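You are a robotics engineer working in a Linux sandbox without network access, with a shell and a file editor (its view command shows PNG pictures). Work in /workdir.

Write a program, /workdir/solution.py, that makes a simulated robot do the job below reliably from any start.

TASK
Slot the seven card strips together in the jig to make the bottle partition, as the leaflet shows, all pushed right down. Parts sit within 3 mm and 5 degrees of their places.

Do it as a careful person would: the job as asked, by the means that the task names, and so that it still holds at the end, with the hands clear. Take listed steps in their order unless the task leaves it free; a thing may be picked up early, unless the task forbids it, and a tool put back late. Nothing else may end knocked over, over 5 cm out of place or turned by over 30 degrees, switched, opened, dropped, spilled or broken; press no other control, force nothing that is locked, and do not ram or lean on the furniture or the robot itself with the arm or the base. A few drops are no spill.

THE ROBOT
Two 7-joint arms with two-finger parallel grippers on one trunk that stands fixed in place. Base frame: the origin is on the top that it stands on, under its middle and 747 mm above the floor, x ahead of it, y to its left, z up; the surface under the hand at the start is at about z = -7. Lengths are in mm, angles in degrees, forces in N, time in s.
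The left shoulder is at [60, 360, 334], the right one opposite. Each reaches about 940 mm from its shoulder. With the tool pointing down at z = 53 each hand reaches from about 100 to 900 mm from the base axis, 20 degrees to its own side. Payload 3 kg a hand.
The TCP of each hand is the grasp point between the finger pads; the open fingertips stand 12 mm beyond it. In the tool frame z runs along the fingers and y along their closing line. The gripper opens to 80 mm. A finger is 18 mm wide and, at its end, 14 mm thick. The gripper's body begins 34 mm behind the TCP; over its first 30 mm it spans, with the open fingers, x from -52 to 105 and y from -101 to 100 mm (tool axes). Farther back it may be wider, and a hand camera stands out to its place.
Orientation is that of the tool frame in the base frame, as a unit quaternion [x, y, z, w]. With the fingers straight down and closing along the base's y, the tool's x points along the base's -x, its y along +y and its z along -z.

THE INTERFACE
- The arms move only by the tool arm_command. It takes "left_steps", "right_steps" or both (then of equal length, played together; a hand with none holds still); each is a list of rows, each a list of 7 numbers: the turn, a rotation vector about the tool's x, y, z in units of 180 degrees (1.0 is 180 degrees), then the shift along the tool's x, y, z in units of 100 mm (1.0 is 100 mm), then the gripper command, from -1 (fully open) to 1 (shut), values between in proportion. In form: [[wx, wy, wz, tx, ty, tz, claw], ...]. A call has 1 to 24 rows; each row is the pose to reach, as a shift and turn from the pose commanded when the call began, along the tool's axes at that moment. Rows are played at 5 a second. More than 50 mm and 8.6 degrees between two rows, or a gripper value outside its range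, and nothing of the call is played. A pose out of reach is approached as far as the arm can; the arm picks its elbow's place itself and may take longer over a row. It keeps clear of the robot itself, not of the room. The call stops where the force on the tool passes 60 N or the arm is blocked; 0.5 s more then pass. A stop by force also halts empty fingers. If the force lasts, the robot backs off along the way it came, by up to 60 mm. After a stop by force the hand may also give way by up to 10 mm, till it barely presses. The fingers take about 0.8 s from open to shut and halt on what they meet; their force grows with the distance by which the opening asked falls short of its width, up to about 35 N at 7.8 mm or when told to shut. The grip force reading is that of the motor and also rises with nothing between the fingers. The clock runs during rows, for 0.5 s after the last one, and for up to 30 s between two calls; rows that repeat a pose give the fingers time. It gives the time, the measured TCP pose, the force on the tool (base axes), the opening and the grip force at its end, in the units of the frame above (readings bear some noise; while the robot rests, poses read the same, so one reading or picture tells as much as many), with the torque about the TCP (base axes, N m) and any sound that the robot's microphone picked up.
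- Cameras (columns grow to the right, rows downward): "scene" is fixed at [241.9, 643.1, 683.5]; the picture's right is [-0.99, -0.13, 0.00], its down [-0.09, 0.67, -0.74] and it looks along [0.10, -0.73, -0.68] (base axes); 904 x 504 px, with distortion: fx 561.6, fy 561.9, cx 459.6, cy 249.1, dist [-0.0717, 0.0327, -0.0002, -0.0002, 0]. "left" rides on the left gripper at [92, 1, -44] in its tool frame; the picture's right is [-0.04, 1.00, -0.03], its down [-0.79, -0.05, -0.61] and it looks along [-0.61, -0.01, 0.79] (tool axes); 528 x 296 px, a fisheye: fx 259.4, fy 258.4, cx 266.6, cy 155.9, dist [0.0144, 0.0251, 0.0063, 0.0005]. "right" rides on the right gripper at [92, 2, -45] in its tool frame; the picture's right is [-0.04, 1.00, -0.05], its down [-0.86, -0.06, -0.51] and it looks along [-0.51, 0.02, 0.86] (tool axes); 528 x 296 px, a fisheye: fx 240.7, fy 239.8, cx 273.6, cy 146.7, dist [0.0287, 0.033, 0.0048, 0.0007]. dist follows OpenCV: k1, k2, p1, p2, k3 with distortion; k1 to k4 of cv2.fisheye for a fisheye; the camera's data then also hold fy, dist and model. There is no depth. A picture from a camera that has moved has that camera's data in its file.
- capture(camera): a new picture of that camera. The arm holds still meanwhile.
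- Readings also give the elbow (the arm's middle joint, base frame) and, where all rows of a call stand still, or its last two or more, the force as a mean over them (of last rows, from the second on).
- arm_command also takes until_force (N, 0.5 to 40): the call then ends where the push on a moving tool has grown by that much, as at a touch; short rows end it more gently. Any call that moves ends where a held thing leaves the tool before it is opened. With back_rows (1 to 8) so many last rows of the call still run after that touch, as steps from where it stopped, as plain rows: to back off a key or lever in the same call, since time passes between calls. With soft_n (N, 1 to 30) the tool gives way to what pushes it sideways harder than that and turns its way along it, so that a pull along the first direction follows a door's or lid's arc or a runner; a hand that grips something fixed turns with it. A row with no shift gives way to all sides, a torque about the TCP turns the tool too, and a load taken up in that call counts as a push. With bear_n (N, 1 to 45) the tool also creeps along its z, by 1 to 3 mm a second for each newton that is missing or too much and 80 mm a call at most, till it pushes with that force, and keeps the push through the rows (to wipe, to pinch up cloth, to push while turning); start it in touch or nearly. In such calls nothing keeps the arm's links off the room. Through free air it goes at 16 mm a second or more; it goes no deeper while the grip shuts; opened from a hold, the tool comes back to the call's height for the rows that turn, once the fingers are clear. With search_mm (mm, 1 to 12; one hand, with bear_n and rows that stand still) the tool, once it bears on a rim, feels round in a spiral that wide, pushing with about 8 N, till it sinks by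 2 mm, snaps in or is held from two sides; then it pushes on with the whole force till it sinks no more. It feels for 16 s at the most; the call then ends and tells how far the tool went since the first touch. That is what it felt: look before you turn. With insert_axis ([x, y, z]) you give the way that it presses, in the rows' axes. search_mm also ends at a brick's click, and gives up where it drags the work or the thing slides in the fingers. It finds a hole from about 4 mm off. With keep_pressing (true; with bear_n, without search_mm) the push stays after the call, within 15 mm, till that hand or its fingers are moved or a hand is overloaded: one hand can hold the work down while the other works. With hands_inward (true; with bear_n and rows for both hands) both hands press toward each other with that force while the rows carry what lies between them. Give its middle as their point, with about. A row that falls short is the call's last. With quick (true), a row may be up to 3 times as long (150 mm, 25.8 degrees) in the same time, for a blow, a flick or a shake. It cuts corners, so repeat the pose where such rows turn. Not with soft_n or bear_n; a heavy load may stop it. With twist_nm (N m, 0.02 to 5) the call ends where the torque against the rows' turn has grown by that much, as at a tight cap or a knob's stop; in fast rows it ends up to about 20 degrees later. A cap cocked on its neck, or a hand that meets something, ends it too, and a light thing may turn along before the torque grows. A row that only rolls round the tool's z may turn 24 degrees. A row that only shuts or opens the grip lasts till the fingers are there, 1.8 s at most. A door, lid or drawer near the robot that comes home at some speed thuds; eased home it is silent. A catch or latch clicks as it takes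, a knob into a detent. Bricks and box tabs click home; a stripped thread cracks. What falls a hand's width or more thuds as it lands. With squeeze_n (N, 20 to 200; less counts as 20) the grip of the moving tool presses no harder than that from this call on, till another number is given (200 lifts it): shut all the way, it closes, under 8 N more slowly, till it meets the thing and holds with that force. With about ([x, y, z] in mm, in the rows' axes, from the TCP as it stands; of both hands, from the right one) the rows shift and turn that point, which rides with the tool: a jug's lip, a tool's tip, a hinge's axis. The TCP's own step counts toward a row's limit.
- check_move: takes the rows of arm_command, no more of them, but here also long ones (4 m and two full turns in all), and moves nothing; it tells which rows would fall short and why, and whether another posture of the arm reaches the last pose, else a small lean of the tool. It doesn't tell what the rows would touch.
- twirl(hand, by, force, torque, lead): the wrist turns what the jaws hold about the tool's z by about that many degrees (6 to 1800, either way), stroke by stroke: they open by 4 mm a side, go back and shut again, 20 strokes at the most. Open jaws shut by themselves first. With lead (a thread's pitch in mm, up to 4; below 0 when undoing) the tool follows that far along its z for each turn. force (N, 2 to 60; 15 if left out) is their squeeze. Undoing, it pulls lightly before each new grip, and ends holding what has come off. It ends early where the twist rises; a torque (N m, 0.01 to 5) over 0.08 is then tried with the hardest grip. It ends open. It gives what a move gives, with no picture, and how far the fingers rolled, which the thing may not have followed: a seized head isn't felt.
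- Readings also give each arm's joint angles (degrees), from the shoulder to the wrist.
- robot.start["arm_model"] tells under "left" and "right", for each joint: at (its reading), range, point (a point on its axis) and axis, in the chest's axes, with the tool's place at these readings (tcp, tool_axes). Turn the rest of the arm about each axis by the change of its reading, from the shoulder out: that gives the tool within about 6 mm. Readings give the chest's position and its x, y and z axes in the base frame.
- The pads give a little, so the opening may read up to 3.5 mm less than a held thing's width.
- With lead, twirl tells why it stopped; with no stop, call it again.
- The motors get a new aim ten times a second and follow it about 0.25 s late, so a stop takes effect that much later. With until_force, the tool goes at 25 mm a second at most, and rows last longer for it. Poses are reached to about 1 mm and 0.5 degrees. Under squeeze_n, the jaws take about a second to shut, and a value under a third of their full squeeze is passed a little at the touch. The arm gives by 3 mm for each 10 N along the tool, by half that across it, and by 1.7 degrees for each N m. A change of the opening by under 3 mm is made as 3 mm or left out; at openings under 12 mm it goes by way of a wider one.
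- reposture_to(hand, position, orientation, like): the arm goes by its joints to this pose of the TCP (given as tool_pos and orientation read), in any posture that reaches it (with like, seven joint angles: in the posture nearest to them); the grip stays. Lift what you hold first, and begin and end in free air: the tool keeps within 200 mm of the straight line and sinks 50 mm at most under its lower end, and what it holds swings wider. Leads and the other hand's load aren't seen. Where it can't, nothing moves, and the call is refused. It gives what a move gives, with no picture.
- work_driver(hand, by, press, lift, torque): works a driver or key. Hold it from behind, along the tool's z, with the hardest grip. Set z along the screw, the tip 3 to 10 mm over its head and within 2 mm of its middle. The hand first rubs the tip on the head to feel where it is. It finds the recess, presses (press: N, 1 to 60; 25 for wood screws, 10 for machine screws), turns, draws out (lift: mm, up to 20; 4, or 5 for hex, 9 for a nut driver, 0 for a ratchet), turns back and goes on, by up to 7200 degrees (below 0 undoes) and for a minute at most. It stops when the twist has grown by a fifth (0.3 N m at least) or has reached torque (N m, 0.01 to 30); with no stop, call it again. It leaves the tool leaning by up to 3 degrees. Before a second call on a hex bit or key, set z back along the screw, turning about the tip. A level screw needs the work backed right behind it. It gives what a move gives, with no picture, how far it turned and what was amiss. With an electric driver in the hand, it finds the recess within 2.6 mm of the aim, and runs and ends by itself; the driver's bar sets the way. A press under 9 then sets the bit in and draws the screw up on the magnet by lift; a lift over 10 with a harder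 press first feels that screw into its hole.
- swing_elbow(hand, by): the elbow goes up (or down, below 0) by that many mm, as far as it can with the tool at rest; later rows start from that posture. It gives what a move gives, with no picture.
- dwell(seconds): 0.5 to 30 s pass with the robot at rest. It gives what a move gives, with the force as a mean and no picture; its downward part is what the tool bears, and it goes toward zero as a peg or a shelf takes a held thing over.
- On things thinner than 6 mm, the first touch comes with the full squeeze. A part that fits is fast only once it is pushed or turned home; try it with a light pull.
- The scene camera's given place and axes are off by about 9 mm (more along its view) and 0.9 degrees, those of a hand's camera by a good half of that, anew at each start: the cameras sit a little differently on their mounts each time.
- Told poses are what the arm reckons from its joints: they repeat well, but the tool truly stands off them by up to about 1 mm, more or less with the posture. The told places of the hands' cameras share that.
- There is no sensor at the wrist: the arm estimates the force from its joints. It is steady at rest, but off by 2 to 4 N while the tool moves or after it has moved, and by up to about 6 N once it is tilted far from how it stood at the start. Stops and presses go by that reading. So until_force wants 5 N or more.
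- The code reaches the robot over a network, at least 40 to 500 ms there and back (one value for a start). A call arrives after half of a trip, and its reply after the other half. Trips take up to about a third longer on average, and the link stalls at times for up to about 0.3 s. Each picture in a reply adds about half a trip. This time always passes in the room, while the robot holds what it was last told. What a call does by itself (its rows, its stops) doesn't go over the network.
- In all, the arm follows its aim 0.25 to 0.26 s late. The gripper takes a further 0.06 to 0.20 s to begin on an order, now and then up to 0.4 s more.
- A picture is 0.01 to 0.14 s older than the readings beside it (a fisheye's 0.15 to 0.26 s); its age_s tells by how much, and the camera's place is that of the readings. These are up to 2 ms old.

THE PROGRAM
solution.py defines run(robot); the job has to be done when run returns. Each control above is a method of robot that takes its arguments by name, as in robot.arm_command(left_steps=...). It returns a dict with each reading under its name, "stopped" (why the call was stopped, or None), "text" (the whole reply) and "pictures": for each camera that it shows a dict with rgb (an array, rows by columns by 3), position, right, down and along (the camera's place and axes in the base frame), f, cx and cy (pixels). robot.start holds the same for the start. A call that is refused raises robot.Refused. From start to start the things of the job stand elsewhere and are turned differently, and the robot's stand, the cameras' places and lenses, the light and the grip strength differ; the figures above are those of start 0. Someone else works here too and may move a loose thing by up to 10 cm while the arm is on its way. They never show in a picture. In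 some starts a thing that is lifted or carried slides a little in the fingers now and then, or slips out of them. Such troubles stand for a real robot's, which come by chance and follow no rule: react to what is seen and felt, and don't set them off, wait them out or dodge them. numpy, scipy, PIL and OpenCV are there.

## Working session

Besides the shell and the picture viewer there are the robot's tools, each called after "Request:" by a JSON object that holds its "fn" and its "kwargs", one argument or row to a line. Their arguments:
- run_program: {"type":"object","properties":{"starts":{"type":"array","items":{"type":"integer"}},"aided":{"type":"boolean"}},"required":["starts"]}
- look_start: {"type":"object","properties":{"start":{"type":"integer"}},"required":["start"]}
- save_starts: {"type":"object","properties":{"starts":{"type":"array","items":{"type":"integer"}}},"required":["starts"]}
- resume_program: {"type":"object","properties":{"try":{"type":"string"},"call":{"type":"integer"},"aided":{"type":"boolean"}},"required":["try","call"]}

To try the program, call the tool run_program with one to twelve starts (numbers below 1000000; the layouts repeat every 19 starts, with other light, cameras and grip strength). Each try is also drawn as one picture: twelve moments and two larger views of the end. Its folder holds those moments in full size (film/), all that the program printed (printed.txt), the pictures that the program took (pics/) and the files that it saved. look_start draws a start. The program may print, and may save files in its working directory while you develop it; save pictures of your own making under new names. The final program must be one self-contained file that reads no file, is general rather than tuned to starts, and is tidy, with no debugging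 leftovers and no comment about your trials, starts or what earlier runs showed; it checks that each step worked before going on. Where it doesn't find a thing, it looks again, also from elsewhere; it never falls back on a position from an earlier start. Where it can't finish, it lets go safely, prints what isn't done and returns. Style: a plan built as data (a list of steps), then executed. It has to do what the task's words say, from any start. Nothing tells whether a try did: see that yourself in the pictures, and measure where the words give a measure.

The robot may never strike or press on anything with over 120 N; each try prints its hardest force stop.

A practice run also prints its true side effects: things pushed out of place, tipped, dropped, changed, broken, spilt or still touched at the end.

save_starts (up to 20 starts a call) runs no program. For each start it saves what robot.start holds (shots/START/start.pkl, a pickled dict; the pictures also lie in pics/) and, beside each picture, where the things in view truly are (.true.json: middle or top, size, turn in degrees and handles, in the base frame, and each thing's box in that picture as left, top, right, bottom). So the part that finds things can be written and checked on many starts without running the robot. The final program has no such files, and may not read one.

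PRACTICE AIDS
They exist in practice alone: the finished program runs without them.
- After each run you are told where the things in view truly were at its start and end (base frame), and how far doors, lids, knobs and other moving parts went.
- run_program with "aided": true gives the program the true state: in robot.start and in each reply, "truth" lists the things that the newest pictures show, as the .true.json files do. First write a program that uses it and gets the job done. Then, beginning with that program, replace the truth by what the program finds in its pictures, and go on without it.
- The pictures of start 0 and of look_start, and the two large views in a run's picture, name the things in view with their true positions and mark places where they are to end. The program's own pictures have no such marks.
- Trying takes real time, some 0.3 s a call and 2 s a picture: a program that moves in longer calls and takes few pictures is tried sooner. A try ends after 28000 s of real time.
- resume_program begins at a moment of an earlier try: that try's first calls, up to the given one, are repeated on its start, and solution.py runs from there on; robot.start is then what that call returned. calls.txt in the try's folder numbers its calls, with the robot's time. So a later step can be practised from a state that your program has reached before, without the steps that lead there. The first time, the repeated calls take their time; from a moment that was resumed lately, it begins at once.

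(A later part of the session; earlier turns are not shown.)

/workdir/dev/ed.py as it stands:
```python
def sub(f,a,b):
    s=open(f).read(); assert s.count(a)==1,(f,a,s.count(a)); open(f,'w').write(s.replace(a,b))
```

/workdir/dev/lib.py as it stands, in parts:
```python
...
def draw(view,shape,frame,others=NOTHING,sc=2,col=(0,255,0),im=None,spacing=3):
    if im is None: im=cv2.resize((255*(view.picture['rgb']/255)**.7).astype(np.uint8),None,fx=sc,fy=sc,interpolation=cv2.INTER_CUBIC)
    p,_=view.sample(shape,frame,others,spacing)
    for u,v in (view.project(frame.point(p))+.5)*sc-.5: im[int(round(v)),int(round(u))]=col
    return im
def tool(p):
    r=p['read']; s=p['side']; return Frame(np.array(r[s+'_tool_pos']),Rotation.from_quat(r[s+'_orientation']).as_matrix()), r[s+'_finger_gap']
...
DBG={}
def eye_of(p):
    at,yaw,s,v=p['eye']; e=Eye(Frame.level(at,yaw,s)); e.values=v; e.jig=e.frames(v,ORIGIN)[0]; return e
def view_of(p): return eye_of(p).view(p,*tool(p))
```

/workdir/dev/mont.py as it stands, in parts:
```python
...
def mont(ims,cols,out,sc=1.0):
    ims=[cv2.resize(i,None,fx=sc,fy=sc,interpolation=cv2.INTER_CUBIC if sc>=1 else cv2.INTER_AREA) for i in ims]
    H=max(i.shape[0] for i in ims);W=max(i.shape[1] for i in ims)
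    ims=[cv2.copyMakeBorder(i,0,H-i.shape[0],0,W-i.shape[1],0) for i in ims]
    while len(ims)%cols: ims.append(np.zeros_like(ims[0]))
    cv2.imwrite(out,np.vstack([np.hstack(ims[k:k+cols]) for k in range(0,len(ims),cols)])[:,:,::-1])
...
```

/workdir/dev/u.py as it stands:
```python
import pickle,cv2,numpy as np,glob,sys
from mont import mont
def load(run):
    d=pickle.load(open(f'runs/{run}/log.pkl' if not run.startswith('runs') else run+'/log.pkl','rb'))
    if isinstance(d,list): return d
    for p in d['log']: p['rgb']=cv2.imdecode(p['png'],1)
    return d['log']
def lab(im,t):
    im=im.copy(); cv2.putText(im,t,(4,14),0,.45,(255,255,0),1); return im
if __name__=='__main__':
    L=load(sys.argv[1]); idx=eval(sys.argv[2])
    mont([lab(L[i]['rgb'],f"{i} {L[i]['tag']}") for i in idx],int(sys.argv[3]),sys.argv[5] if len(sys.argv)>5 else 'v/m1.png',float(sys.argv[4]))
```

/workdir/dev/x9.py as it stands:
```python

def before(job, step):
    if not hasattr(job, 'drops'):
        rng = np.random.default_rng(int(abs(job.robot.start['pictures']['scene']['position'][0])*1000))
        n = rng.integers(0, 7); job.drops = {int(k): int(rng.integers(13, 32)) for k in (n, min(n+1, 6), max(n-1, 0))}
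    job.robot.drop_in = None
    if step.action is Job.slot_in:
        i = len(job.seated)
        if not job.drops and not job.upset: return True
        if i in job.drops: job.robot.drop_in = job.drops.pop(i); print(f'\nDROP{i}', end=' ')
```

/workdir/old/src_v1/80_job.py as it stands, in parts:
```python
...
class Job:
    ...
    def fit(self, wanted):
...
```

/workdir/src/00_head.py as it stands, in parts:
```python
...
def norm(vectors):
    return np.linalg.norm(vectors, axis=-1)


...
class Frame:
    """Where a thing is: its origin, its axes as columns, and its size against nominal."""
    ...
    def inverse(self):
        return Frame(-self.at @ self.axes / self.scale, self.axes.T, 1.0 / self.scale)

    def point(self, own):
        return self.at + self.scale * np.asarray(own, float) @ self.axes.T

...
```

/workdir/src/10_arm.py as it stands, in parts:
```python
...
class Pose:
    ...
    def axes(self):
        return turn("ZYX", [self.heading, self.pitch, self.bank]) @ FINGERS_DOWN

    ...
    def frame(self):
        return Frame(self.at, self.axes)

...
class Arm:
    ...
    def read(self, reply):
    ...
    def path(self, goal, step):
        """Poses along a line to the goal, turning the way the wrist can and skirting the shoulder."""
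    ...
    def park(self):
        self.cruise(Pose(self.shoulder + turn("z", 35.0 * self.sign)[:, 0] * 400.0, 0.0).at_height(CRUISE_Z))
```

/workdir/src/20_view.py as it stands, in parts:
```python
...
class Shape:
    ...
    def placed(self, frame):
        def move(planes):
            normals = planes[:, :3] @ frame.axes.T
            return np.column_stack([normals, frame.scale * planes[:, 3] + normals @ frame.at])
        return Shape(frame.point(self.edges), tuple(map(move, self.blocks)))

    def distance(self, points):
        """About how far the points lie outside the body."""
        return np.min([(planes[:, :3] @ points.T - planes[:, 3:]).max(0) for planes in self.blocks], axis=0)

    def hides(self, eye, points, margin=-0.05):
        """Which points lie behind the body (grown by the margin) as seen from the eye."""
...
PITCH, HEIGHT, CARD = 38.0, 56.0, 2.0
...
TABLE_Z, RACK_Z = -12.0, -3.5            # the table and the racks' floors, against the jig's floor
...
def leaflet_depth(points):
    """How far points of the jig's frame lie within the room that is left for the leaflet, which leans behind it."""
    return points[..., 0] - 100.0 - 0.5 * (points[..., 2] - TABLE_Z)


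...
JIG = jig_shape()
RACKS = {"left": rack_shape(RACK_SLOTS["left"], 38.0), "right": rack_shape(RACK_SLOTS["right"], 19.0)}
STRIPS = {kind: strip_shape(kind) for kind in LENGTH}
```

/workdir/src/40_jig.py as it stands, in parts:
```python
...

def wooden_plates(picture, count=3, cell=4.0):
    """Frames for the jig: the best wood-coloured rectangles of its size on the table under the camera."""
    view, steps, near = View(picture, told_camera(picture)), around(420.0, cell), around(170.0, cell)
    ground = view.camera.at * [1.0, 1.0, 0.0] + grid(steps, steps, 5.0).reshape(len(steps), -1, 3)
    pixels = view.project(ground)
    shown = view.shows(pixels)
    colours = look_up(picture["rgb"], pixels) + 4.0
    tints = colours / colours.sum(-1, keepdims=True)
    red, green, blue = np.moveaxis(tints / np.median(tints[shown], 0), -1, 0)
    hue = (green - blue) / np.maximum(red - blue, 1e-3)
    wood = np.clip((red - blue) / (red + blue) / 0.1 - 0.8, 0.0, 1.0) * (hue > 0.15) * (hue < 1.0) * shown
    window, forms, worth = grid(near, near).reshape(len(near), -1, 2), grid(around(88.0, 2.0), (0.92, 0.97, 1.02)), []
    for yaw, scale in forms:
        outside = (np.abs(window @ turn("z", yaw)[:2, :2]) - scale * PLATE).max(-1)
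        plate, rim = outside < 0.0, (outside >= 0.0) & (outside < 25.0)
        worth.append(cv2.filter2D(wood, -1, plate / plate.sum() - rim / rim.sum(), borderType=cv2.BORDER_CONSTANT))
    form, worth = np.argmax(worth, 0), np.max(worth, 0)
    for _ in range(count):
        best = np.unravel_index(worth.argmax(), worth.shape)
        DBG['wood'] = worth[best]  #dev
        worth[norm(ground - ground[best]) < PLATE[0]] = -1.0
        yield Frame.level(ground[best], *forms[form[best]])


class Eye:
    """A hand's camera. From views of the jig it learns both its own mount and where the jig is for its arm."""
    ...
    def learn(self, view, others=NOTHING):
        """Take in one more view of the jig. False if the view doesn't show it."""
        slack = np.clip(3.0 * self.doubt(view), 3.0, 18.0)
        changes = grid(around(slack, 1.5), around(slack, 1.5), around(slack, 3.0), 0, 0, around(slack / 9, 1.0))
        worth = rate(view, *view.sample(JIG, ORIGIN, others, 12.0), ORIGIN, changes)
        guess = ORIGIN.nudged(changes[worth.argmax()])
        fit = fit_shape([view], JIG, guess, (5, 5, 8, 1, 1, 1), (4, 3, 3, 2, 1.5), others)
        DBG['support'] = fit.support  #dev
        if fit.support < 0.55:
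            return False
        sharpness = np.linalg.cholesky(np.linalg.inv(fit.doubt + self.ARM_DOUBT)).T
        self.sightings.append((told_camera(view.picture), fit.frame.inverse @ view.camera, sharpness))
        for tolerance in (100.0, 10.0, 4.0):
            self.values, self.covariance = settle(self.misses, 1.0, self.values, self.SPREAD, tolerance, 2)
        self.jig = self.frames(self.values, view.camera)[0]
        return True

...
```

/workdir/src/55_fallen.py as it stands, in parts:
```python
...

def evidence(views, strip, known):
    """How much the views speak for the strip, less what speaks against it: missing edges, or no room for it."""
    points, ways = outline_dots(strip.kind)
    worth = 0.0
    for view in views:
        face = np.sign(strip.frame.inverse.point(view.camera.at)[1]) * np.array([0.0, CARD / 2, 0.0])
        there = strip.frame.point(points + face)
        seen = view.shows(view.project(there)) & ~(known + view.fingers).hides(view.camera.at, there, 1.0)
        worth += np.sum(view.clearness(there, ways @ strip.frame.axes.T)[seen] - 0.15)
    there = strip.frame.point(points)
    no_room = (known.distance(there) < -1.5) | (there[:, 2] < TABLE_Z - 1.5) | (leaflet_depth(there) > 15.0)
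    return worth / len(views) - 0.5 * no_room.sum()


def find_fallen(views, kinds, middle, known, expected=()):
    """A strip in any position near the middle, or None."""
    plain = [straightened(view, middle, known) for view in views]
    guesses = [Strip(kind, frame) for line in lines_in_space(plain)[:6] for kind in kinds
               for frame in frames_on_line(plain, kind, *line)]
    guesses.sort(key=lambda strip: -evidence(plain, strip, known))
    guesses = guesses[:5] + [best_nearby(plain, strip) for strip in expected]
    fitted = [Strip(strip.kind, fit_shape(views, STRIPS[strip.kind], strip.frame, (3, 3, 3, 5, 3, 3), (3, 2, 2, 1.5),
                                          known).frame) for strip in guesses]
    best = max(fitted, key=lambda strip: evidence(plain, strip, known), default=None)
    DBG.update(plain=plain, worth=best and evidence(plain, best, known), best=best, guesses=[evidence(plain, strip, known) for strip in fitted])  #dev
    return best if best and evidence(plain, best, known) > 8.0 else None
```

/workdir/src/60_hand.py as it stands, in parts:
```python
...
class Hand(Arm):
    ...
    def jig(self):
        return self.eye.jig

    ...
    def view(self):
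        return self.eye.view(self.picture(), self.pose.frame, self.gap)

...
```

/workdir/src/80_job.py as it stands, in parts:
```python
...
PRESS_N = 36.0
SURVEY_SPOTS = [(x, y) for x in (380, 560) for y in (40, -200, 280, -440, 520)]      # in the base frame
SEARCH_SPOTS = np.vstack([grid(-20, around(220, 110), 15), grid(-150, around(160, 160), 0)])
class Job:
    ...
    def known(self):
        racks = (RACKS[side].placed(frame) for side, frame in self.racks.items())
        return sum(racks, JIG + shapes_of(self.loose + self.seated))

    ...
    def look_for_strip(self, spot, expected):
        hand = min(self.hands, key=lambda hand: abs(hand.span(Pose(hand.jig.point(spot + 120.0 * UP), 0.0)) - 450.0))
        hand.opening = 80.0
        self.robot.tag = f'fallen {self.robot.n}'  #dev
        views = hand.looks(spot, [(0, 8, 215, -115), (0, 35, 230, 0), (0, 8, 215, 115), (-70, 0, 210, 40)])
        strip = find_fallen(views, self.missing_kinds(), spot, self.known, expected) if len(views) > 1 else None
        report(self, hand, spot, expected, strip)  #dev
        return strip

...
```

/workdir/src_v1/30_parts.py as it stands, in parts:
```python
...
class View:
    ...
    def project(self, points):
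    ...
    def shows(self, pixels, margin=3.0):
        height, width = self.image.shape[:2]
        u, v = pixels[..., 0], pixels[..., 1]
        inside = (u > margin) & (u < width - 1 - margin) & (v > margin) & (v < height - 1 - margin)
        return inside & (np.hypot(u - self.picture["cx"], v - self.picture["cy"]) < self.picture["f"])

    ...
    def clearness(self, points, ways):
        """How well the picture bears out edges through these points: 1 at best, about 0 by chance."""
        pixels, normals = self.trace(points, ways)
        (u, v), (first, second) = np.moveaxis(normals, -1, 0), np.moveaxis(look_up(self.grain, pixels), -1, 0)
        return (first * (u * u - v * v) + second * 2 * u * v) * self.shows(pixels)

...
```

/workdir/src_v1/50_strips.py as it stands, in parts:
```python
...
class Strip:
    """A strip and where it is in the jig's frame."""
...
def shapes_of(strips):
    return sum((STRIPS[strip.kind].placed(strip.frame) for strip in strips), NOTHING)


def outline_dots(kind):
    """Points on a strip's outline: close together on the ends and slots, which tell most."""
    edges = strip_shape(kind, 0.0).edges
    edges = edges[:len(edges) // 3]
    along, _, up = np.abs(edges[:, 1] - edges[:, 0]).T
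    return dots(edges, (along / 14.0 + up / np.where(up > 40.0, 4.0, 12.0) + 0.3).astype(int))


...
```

Request:
{"fn": "run_program", "kwargs": {
  "starts": [44,50,100,101,106,109]
}}

```text
start 44: the program ran to its end; ended at 38 s after 22 calls; force stops 0; side effects: none; picture: runs/057_start44/film.png
truly, at the start (base frame, mm): 
truly, at the end (base frame, mm): long strip middle [356.0, 97.0, 33.0], turned -14.0 degrees; long strip middle [243.0, -344.0, 33.0], turned 166.0 degrees; long strip middle [260.0, -279.0, 33.0], turned 166.0 degrees; short strip middle [339.0, 33.0, 33.0], turned 166.0 degrees; short strip middle [252.0, -312.0, 33.0], turned -14.0 degrees; short strip middle [347.0, 65.0, 33.0], turned 166.0 degrees; short strip middle [235.0, -376.0, 33.0], turned -14.0 degrees; title cover middle [367.0, 542.0, 18.0], turned -104.0 degrees; cut board pile middle [446.0, -540.0, 18.0], turned -16.0 degrees; spine cloth roll middle [266.0, -544.0, 10.0], turned -117.0 degrees; binding nut middle [327.0, 418.0, 4.0], turned 128.0 degrees; red swatch middle [351.0, 366.0, 17.0], turned -104.0 degrees; cream swatch middle [311.0, 298.0, 17.0], turned -104.0 degrees; orange swatch middle [511.0, 326.0, 17.0], turned -104.0 degrees; blue swatch middle [452.0, 267.0, 17.0], turned -118.0 degrees; leaflet middle [711.0, 364.0, 128.0], turned -104.0 degrees
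[ 305. -132.    2.] [ 295. -126.    4.] None [ 293. -119.    3.] None real 39 cpu 8

start 50: the program ran to its end; ended at 37 s after 21 calls; force stops 0; side effects: none; picture: runs/057_start50/film.png
truly, at the start (base frame, mm): long strip middle [306.0, 235.0, 36.0], turned 0.0 degrees; long strip middle [306.0, 201.0, 36.0], turned 0.0 degrees; long strip middle [306.0, 168.0, 36.0], turned 0.0 degrees; short strip middle [308.0, -153.0, 36.0], turned 0.0 degrees; short strip middle [308.0, -187.0, 36.0], turned 0.0 degrees; short strip middle [309.0, -221.0, 36.0], turned 0.0 degrees; short strip middle [309.0, -254.0, 36.0], turned 0.0 degrees; spine cloth roll middle [534.0, 246.0, 13.0], turned 135.0 degrees; leaflet middle [563.0, -58.0, 138.0], turned -85.0 degrees; green swatch middle [388.0, 343.0, 19.0], turned -90.0 degrees; spine cloth roll middle [392.0, -306.0, 13.0], turned -123.0 degrees; cut board pile middle [543.0, -409.0, 19.0], turned 39.0 degrees; leaflet middle [582.0, 583.0, 138.0], turned -90.0 degrees; blue swatch middle [365.0, 417.0, 19.0], turned -95.0 degrees; orange swatch middle [398.0, 495.0, 19.0], turned -90.0 degrees
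truly, at the end (base frame, mm): long strip middle [306.0, 235.0, 36.0], turned 0.0 degrees; long strip middle [306.0, 201.0, 36.0], turned 0.0 degrees; long strip middle [306.0, 168.0, 36.0], turned 0.0 degrees; short strip middle [308.0, -153.0, 36.0], turned 0.0 degrees; short strip middle [308.0, -187.0, 36.0], turned 0.0 degrees; short strip middle [309.0, -221.0, 36.0], turned 0.0 degrees; short strip middle [309.0, -254.0, 36.0], turned 0.0 degrees; orange swatch middle [398.0, 495.0, 19.0], turned -90.0 degrees; leaflet middle [582.0, 583.0, 138.0], turned -90.0 degrees; blue swatch middle [365.0, 417.0, 19.0], turned -95.0 degrees; red swatch middle [261.0, 494.0, 19.0], turned -89.0 degrees; green swatch middle [388.0, 343.0, 19.0], turned -90.0 degrees; cream swatch middle [212.0, 418.0, 19.0], turned -90.0 degrees; purple swatch middle [247.0, 343.0, 19.0], turned -95.0 degrees; title cover middle [204.0, 668.0, 19.0], turned -90.0 degrees; cut board pile middle [543.0, -409.0, 19.0], turned 39.0 degrees
[309. -10.   5.] [307.   0.   3.] [308. -16.   3.] None None real 39 cpu 9

start 100: the program ran to its end; ended at 43 s after 20 calls; force stops 0; side effects: none; picture: runs/057_start100/film.png
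truly, at the start (base frame, mm): long strip middle [303.0, -166.0, 28.0], turned 13.0 degrees; long strip middle [305.0, -201.0, 28.0], turned 13.0 degrees; long strip middle [318.0, -232.0, 28.0], turned 13.0 degrees; short strip middle [392.0, -544.0, 28.0], turned 13.0 degrees; short strip middle [399.0, -577.0, 28.0], turned 13.0 degrees; short strip middle [407.0, -610.0, 28.0], turned 13.0 degrees; short strip middle [415.0, -642.0, 28.0], turned 13.0 degrees; leaflet middle [595.0, -411.0, 131.0], turned -79.0 degrees; spine cloth roll middle [506.0, -112.0, 5.0], turned -117.0 degrees; green swatch middle [351.0, -52.0, 11.0], turned -66.0 degrees; blue swatch middle [331.0, 29.0, 11.0], turned -77.0 degrees; spine cloth roll middle [488.0, -736.0, 5.0], turned -126.0 degrees; orange swatch middle [335.0, 108.0, 11.0], turned -77.0 degrees; leaflet middle [494.0, 235.0, 131.0], turned -77.0 degrees; purple swatch middle [199.0, -80.0, 11.0], turned -77.0 degrees
truly, at the end (base frame, mm): long strip middle [303.0, -166.0, 28.0], turned 13.0 degrees; long strip middle [305.0, -201.0, 28.0], turned 13.0 degrees; long strip middle [318.0, -232.0, 28.0], turned 13.0 degrees; short strip middle [392.0, -544.0, 28.0], turned 13.0 degrees; short strip middle [399.0, -577.0, 28.0], turned 13.0 degrees; short strip middle [407.0, -610.0, 28.0], turned 13.0 degrees; short strip middle [415.0, -642.0, 28.0], turned 13.0 degrees; leaflet middle [595.0, -411.0, 131.0], turned -79.0 degrees; spine cloth roll middle [488.0, -736.0, 5.0], turned -126.0 degrees; leaflet middle [494.0, 235.0, 131.0], turned -77.0 degrees
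None [ 361. -399.    2.] None [ 361. -396.    3.] Traceback (most recent call last):
  File "solution.py", line 1668, in run
    _run(spy)
    ~~~~^^^^^
  File "solution.py", line 1608, in run
    j = job.hands[y < 0].survey(x, y); say(j and j.at.round())
  File "solution.py", line 957, in survey
    self.cruise(self.within(Pose(np.array([x, y, CRUISE_Z]), 0.0, self.slant)))
    ~~~~~~~~~~~^^^^^^^^^^^^^^^^^^^^^^^^^^^^^^^^^^^^^^^^^^^^^^^^^^^^^^^^^^^^^^^^
  File "solution.py", line 268, in cruise
    self.go(goal, 40.0)
    ~~~~~~~^^^^^^^^^^^^
  File "solution.py", line 243, in go
    raise Trouble(f"the {self.side} arm was stopped: {stopped.split('): ')[-1]}")
<run_path>.Trouble: the left arm was stopped: the arm was blocked (hand on something outside); the commanded pose is now the measured one

real 36 cpu 7

start 101: the program ran to its end; ended at 38 s after 21 calls; force stops 0; side effects: none; picture: runs/057_start101/film.png
truly, at the start (base frame, mm): 
truly, at the end (base frame, mm): long strip middle [356.0, 97.0, 33.0], turned -14.0 degrees; long strip middle [243.0, -344.0, 33.0], turned 166.0 degrees; long strip middle [260.0, -279.0, 33.0], turned 166.0 degrees; short strip middle [339.0, 33.0, 33.0], turned 166.0 degrees; short strip middle [252.0, -312.0, 33.0], turned -14.0 degrees; short strip middle [347.0, 65.0, 33.0], turned 166.0 degrees; short strip middle [235.0, -376.0, 33.0], turned -14.0 degrees; title cover middle [367.0, 542.0, 18.0], turned -104.0 degrees; cut board pile middle [446.0, -540.0, 18.0], turned -16.0 degrees; spine cloth roll middle [266.0, -544.0, 10.0], turned -117.0 degrees; binding nut middle [327.0, 418.0, 4.0], turned 128.0 degrees; red swatch middle [351.0, 366.0, 17.0], turned -104.0 degrees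; cream swatch middle [311.0, 298.0, 17.0], turned -104.0 degrees; orange swatch middle [511.0, 326.0, 17.0], turned -104.0 degrees; blue swatch middle [452.0, 267.0, 17.0], turned -118.0 degrees; leaflet middle [711.0, 364.0, 128.0], turned -104.0 degrees
[ 298. -136.    2.] [ 296. -125.    1.] None [ 294. -121.    0.] None real 41 cpu 10

start 106: the program ran to its end; ended at 42 s after 21 calls; force stops 0; side effects: none; picture: runs/057_start106/film.png
truly, at the start (base frame, mm): 
truly, at the end (base frame, mm): 
[303.  57.   6.] [312.  59.   1.] [305.  55.  -0.] None None real 40 cpu 9

start 109: the program ran to its end; ended at 39 s after 22 calls; force stops 0; side effects: none; picture: runs/057_start109/film.png
truly, at the start (base frame, mm): long strip middle [324.0, 120.0, 34.0], turned -8.0 degrees; long strip middle [253.0, -361.0, 34.0], turned 172.0 degrees; long strip middle [263.0, -297.0, 34.0], turned -8.0 degrees; short strip middle [267.0, -264.0, 34.0], turned -8.0 degrees; short strip middle [314.0, 56.0, 34.0], turned -8.0 degrees; short strip middle [258.0, -329.0, 34.0], turned -8.0 degrees; short strip middle [319.0, 88.0, 34.0], turned 172.0 degrees; leaflet middle [532.0, -149.0, 137.0], turned -89.0 degrees; green swatch middle [422.0, 209.0, 18.0], turned -104.0 degrees; spine cloth roll middle [596.0, 141.0, 12.0], turned -87.0 degrees; blue swatch middle [422.0, 292.0, 18.0], turned -98.0 degrees; leaflet middle [650.0, 423.0, 137.0], turned -98.0 degrees; orange swatch middle [446.0, 371.0, 18.0], turned -91.0 degrees; cut board pile middle [471.0, -535.0, 17.0], turned 30.0 degrees; purple swatch middle [259.0, 239.0, 18.0], turned -98.0 degrees; cream swatch middle [259.0, 316.0, 18.0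], turned -98.0 degrees
truly, at the end (base frame, mm): 
[ 289. -114.    7.] [ 289. -113.    5.] None [ 288. -114.    8.] None real 39 cpu 9
```

```bash
cd /workdir && cat > dev/j2.py <<'E'
exec(open('dev/lib.py').read())
ims=[]
for r in sorted(glob.glob('runs/'+sys.argv[1]+'_*')):
    for p in load(r[5:])[:int(sys.argv[2])]:
        if p['side']=='scene' or p['eye']: continue
        out=[]
        for g in wooden_plates(p):
            e=Eye(g); w=DBG['wood']; ok=e.learn(e.view(p,*tool(p)))
            out.append('(%d,%d w%.2f s%.2f%s)'%(*g.at[:2],w,DBG['support'],'*'*ok))
        print(r[9:],p['position'],*out); ims.append(lab(p['rgb'].copy(),r[9:]))
mont(ims[::2][:12],3,'v/m1.png',0.9)
E
python3 dev/j2.py 057 9
```

```text
start100 [339.3  37.8 440.2] (263,365 w0.59 s0.25) (359,-334 w0.58 s0.18) (315,149 w0.51 s0.13)
start100 [ 333.8 -205.2  436.2] (361,-401 w0.90 s0.85*) (313,142 w0.56 s0.33) (381,-481 w0.54 s0.29)
start100 [340.2 277.9 439.8] (260,349 w0.57 s0.19) (312,149 w0.56 s0.21) (304,45 w0.38 s0.26)
start100 [ 333.9 -445.2  436.8] (361,-397 w0.95 s0.85*) (381,-477 w0.50 s0.33) (341,-317 w0.46 s0.22)
start101 [338.6  32.5 437.2] (298,-135 w0.93 s0.78*) (498,384 w0.55 s0.25) (274,-211 w0.49 s0.16)
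start101 [ 333.  -200.7  434.4] (297,-124 w0.94 s0.84*) (313,-44 w0.47 s0.19) (273,-200 w0.47 s0.24)
start101 [338.1 272.6 437.1] (298,-87 w0.67 s0.18) (514,372 w0.49 s0.23) (458,620 w0.49 s0.18)
start101 [ 333.3 -440.9  434.9] (293,-120 w0.93 s0.81*) (273,-200 w0.43 s0.37) (317,-44 w0.40 s0.31)
start101 [337.8 511.8 437.3] (481,615 w0.52 s0.23) (465,375 w0.48 s0.36) (389,295 w0.43 s0.31)
start106 [321.4  36.  435.8] (301,56 w0.96 s0.85*) (309,-24 w0.50 s0.22) (293,136 w0.46 s0.24)
start106 [ 335.1 -195.2  441.2] (311,56 w0.91 s0.86*) (307,136 w0.55 s0.20) (527,-111 w0.43 s0.31)
start106 [321.  275.7 435. ] (305,51 w0.88 s0.85*) (329,603 w0.58 s0.33) (313,-28 w0.55 s0.24)
start106 [ 335.7 -435.6  440.9] (535,-75 w0.41 s0.29) (615,-91 w0.34 s0.33) (395,-779 w0.31 s0.22)
start106 [321.2 515.8 435.7] (321,603 w0.56 s0.22) (297,815 w0.50 s0.32) (205,819 w0.46 s0.24)
start109 [325.1  36.5 432.6] (289,-111 w0.92 s0.85*) (433,400 w0.62 s0.27) (277,-191 w0.53 s0.20)
start109 [ 325.1 -202.7  433.9] (289,-110 w0.95 s0.87*) (297,-30 w0.48 s0.20) (277,-190 w0.48 s0.27)
start109 [326.  275.7 432.5] (278,-72 w0.73 s0.31) (458,419 w0.56 s0.38) (362,631 w0.52 s0.24)
start109 [ 325.3 -443.2  433.8] (285,-119 w0.91 s0.86*) (493,-239 w0.46 s0.41) (277,-199 w0.44 s0.40)
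start109 [325.5 515.4 433.1] (341,639 w0.67 s0.23) (453,399 w0.56 s0.26) (325,327 w0.51 s0.33)
start44 [337.5  33.8 438.9] (305,-134 w0.91 s0.84*) (465,385 w0.56 s0.51) (281,-210 w0.53 s0.24)
start44 [ 341.8 -194.4  440.1] (293,-126 w0.95 s0.88*) (273,-206 w0.50 s0.32) (317,-50 w0.50 s0.16)
start44 [338.2 274.4 439. ] (302,-85 w0.68 s0.25) (462,626 w0.53 s0.36) (518,378 w0.50 s0.33)
start44 [ 342.1 -434.9  440. ] (294,-118 w0.93 s0.88*) (314,-38 w0.42 s0.26) (270,-206 w0.41 s0.41)
start44 [338.1 513.2 439.9] (474,625 w0.56 s0.28) (394,301 w0.54 s0.34) (550,585 w0.51 s0.21)
start50 [329.5  35.3 442. ] (309,-12 w0.94 s0.81*) (309,-96 w0.50 s0.18) (305,79 w0.47 s0.18)
start50 [ 327.1 -205.2  436.9] (307,-1 w0.91 s0.82*) (307,78 w0.53 s0.20) (535,-181 w0.48 s0.29)
start50 [329.  274.6 441.5] (309,-21 w0.84 s0.82*) (393,538 w0.59 s0.39) (309,-101 w0.49 s0.28)
start50 [ 327.7 -445.1  437.1] (315,-77 w0.49 s0.42) (503,-145 w0.23 s0.27) (251,-29 w0.22 s0.17)
start50 [328.4 514.8 441.1] (392,514 w0.56 s0.19) (376,746 w0.54 s0.31) (284,762 w0.45 s0.18)
```

View /workdir/v/m1.png

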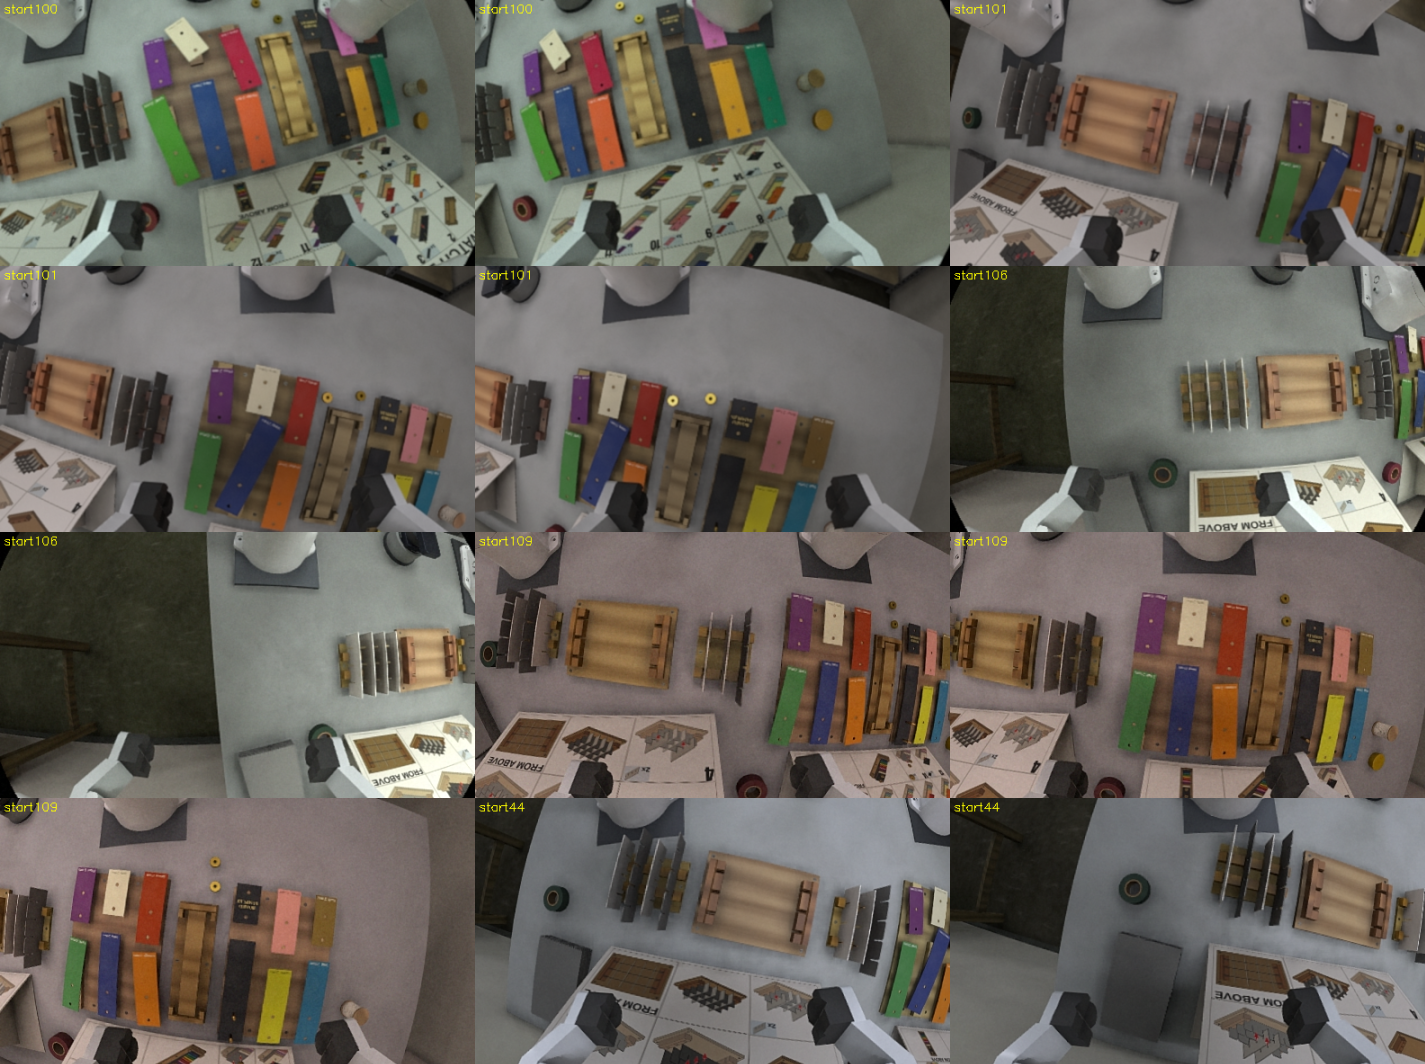

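```bash
cd /workdir && python3 - <<'E'
import sys,re; sys.path.insert(0,'dev')
from ed import sub
sub('src/40_jig.py',"if fit.support < 0.55:","if fit.support < 0.6:")
sub('src/40_jig.py',"count=3, cell=4.0","count=2, cell=4.0")
sub('src/40_jig.py',"3.0, 18.0)","3.0, 24.0)")
sub('src/60_hand.py',"0.0, self.slant)))","0.0, self.slant - 10.0)))")
sub('src/10_arm.py',"35.0 * self.sign)[:, 0] * 400.0","40.0 * self.sign)[:, 0] * 360.0")
sub('src/80_job.py',"[(x, y) for x in (380, 560) for y in (40, -200, 280, -440, 520)]      # in the base frame","[(x, y) for x in (340, 440) for y in (-100, -330, 100, 300)]      # in the base frame")
E
cat > dev/f2.py <<'E'
exec(open('dev/lib.py').read())
import os
def cases(run):
    if not os.path.exists(f'runs/{run}/cases.pkl'): return
    L=load(run)
    for c in pickle.load(open(f'runs/{run}/cases.pkl','rb')):
        P=[p for p in L if p['tag']==c['tag'] and p['side']!='scene'][:6]
        for n in ('loose','seated','expected'): c[n]=[Strip(k,Frame(a,x)) for k,a,x in c[n]]
        c['known']=sum((RACKS[k].placed(Frame(*f)) for k,f in c['racks'].items()),JIG+shapes_of(c['loose']+c['seated']))
        c['V']=[view_of(p) for p in P]; c['run']=run; c['yaw']=eye_of(P[0]).jig.yaw if P else 0
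        yield c
if __name__=='__main__':
  ims=[]
  for c in cases(sys.argv[1]):
    if len(sys.argv)>2 and c['tag'].split()[1] not in sys.argv[2:]: continue
    t=time.time(); f=find_fallen(c['V'],c['kinds'],c['spot'],c['known'],c['expected']); t=time.time()-t; b=DBG['best']
    print(c['tag'],[(q['at'].round(),q['tilt']) for q in c['T']],bool(f),b and b.frame.at,np.round(DBG['guesses']),'%.0fs'%t)
    ims+=[lab(draw(v,STRIPS[b.kind],b.frame,c['known'],2,spacing=5)[:,150:-150],c['tag']) for v in c['V']]
  mont(ims,4 if len(ims)>4 else 2,'v/m1.png',0.55 if len(ims)>4 else 0.9)
E
python3 dev/f2.py 055_start56
```

```text
fallen 138 [(array([-1.,  0., 28.]), 0)] True [-4.4   2.2  84.62] [6. 3. 9. 3. 3. 6.] 12s
fallen 154 [(array([-1.,  0., 28.]), 0)] True [ 0.93  0.1  28.52] [ 9.  8.  7.  4.  2.  4. -5.] 12s
fallen 263 [(array([-3., 18., 67.]), 2)] True [-3.   19.31 67.98] [15. 15. 13. 15. 12.  3.] 11s
```

View /workdir/v/m1.png

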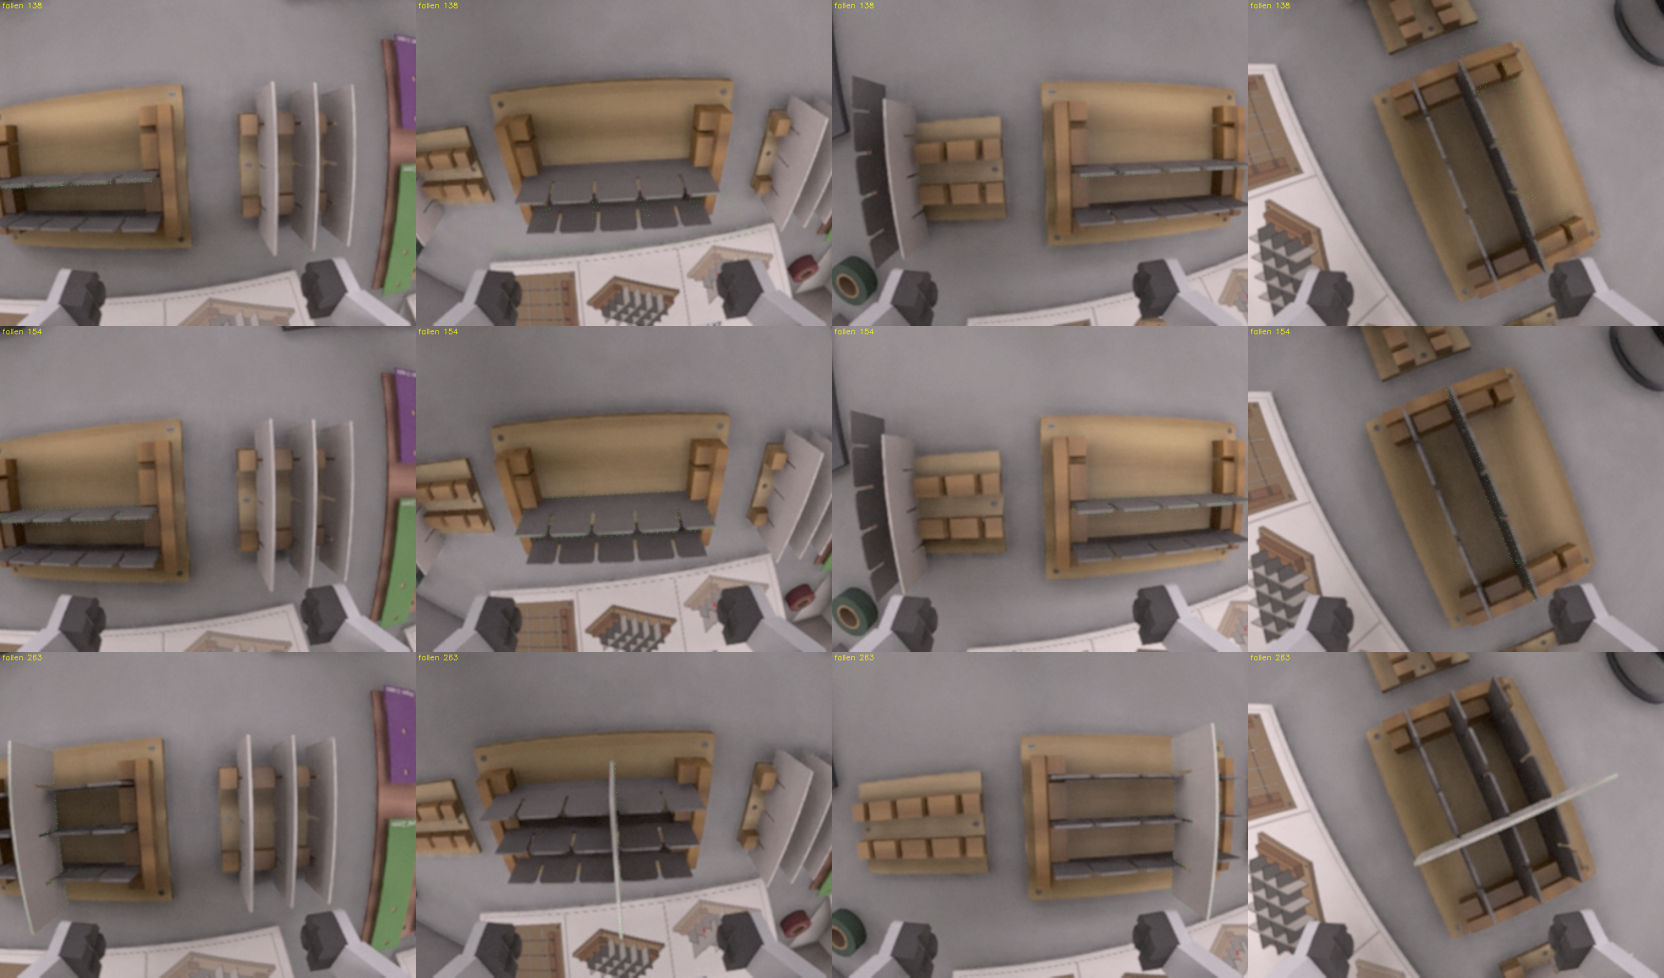

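```bash
cd /workdir && python3 - <<'E'
import sys,re; sys.path.insert(0,'dev')
from ed import sub
f='src/55_fallen.py'
s=open(f).read()
a=s.index('def evidence'); b=s.index('def find_fallen')
s=s[:a]+'''def evidence(views, strip, known):
    """How much the views speak for the strip, less what speaks against it: no room for it, or nothing to rest on."""
    points, ways = outline_dots(strip.kind)
    worths, weights = [], []
    for view in views:
        eye = strip.frame.inverse.point(view.camera.at)
        there = strip.frame.point(points + [0.0, np.copysign(CARD / 2, eye[1]), 0.0])
        seen = view.shows(view.project(there)) & ~(known + view.fingers).hides(view.camera.at, there, 1.0)
        worths.append(np.sum(view.clearness(there, ways @ strip.frame.axes.T)[seen] - 0.15))
        weights.append(np.clip(abs(eye[1]) / norm(eye), 0.1, 0.35))
    there = strip.frame.point(points)
    gaps = np.minimum(known.distance(there), there[:, 2] - TABLE_Z)
    no_room = (gaps < -1.5) | (leaflet_depth(there) > 15.0)
    return np.average(worths, weights=weights) - 0.5 * no_room.sum() - 0.5 * max(gaps.min() - 5.0, 0.0)


'''+s[b:]
open(f,'w').write(s)
sub('src/80_job.py',"[(0, 8, 215, -115), (0, 35, 230, 0), (0, 8, 215, 115), (-70, 0, 210, 40)]","[(0, 15, 215, -115), (0, 35, 225, 0), (0, 15, 215, 115), (-70, 0, 205, 70)]")
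sub('dev/f2.py',"draw(v,STRIPS[b.kind],b.frame,c['known'],2,spacing=5)","draw(v,STRIPS[b.kind],b.frame,c['known'],2,spacing=1)")
E
(python3 dev/f2.py 055_start56 &  python3 dev/f1.py 4 6 7; wait); python3 dev/build.py dev/x9.py
```

```text
fallen 138 [(array([-1.,  0., 28.]), 0)] False [ 0.65  0.22 28.71] [ 7.  3.  6. -1. -1.  7.] 11s
fallen 154 [(array([-1.,  0., 28.]), 0)] True [ 0.93  0.1  28.52] [ 10.  -1.  -0.   7.   2.  -7. -21.] 13s
fallen 263 [(array([-3., 18., 67.]), 2)] True [-3.   19.31 67.98] [14. 13. 11. 12.  9.  1.] 10sTraceback (most recent call last):
  File "/workdir/dev/f1.py", line 26, in <module>
    for tag,V,kind,mid,known,me in cases(f'029_start{r}'):
                                   ~~~~~^^^^^^^^^^^^^^^^^
  File "/workdir/dev/f1.py", line 3, in cases
    L=load(run); G={}
  File "/workdir/dev/u.py", line 4, in load
    d=pickle.load(open(f'runs/{run}/log.pkl' if not run.startswith('runs') else run+'/log.pkl','rb'))
                  ~~~~^^^^^^^^^^^^^^^^^^^^^^^^^^^^^^^^^^^^^^^^^^^^^^^^^^^^^^^^^^^^^^^^^^^^^^^^^^^^^^
FileNotFoundError: [Errno 2] No such file or directory: 'runs/029_start4/log.pkl'
```

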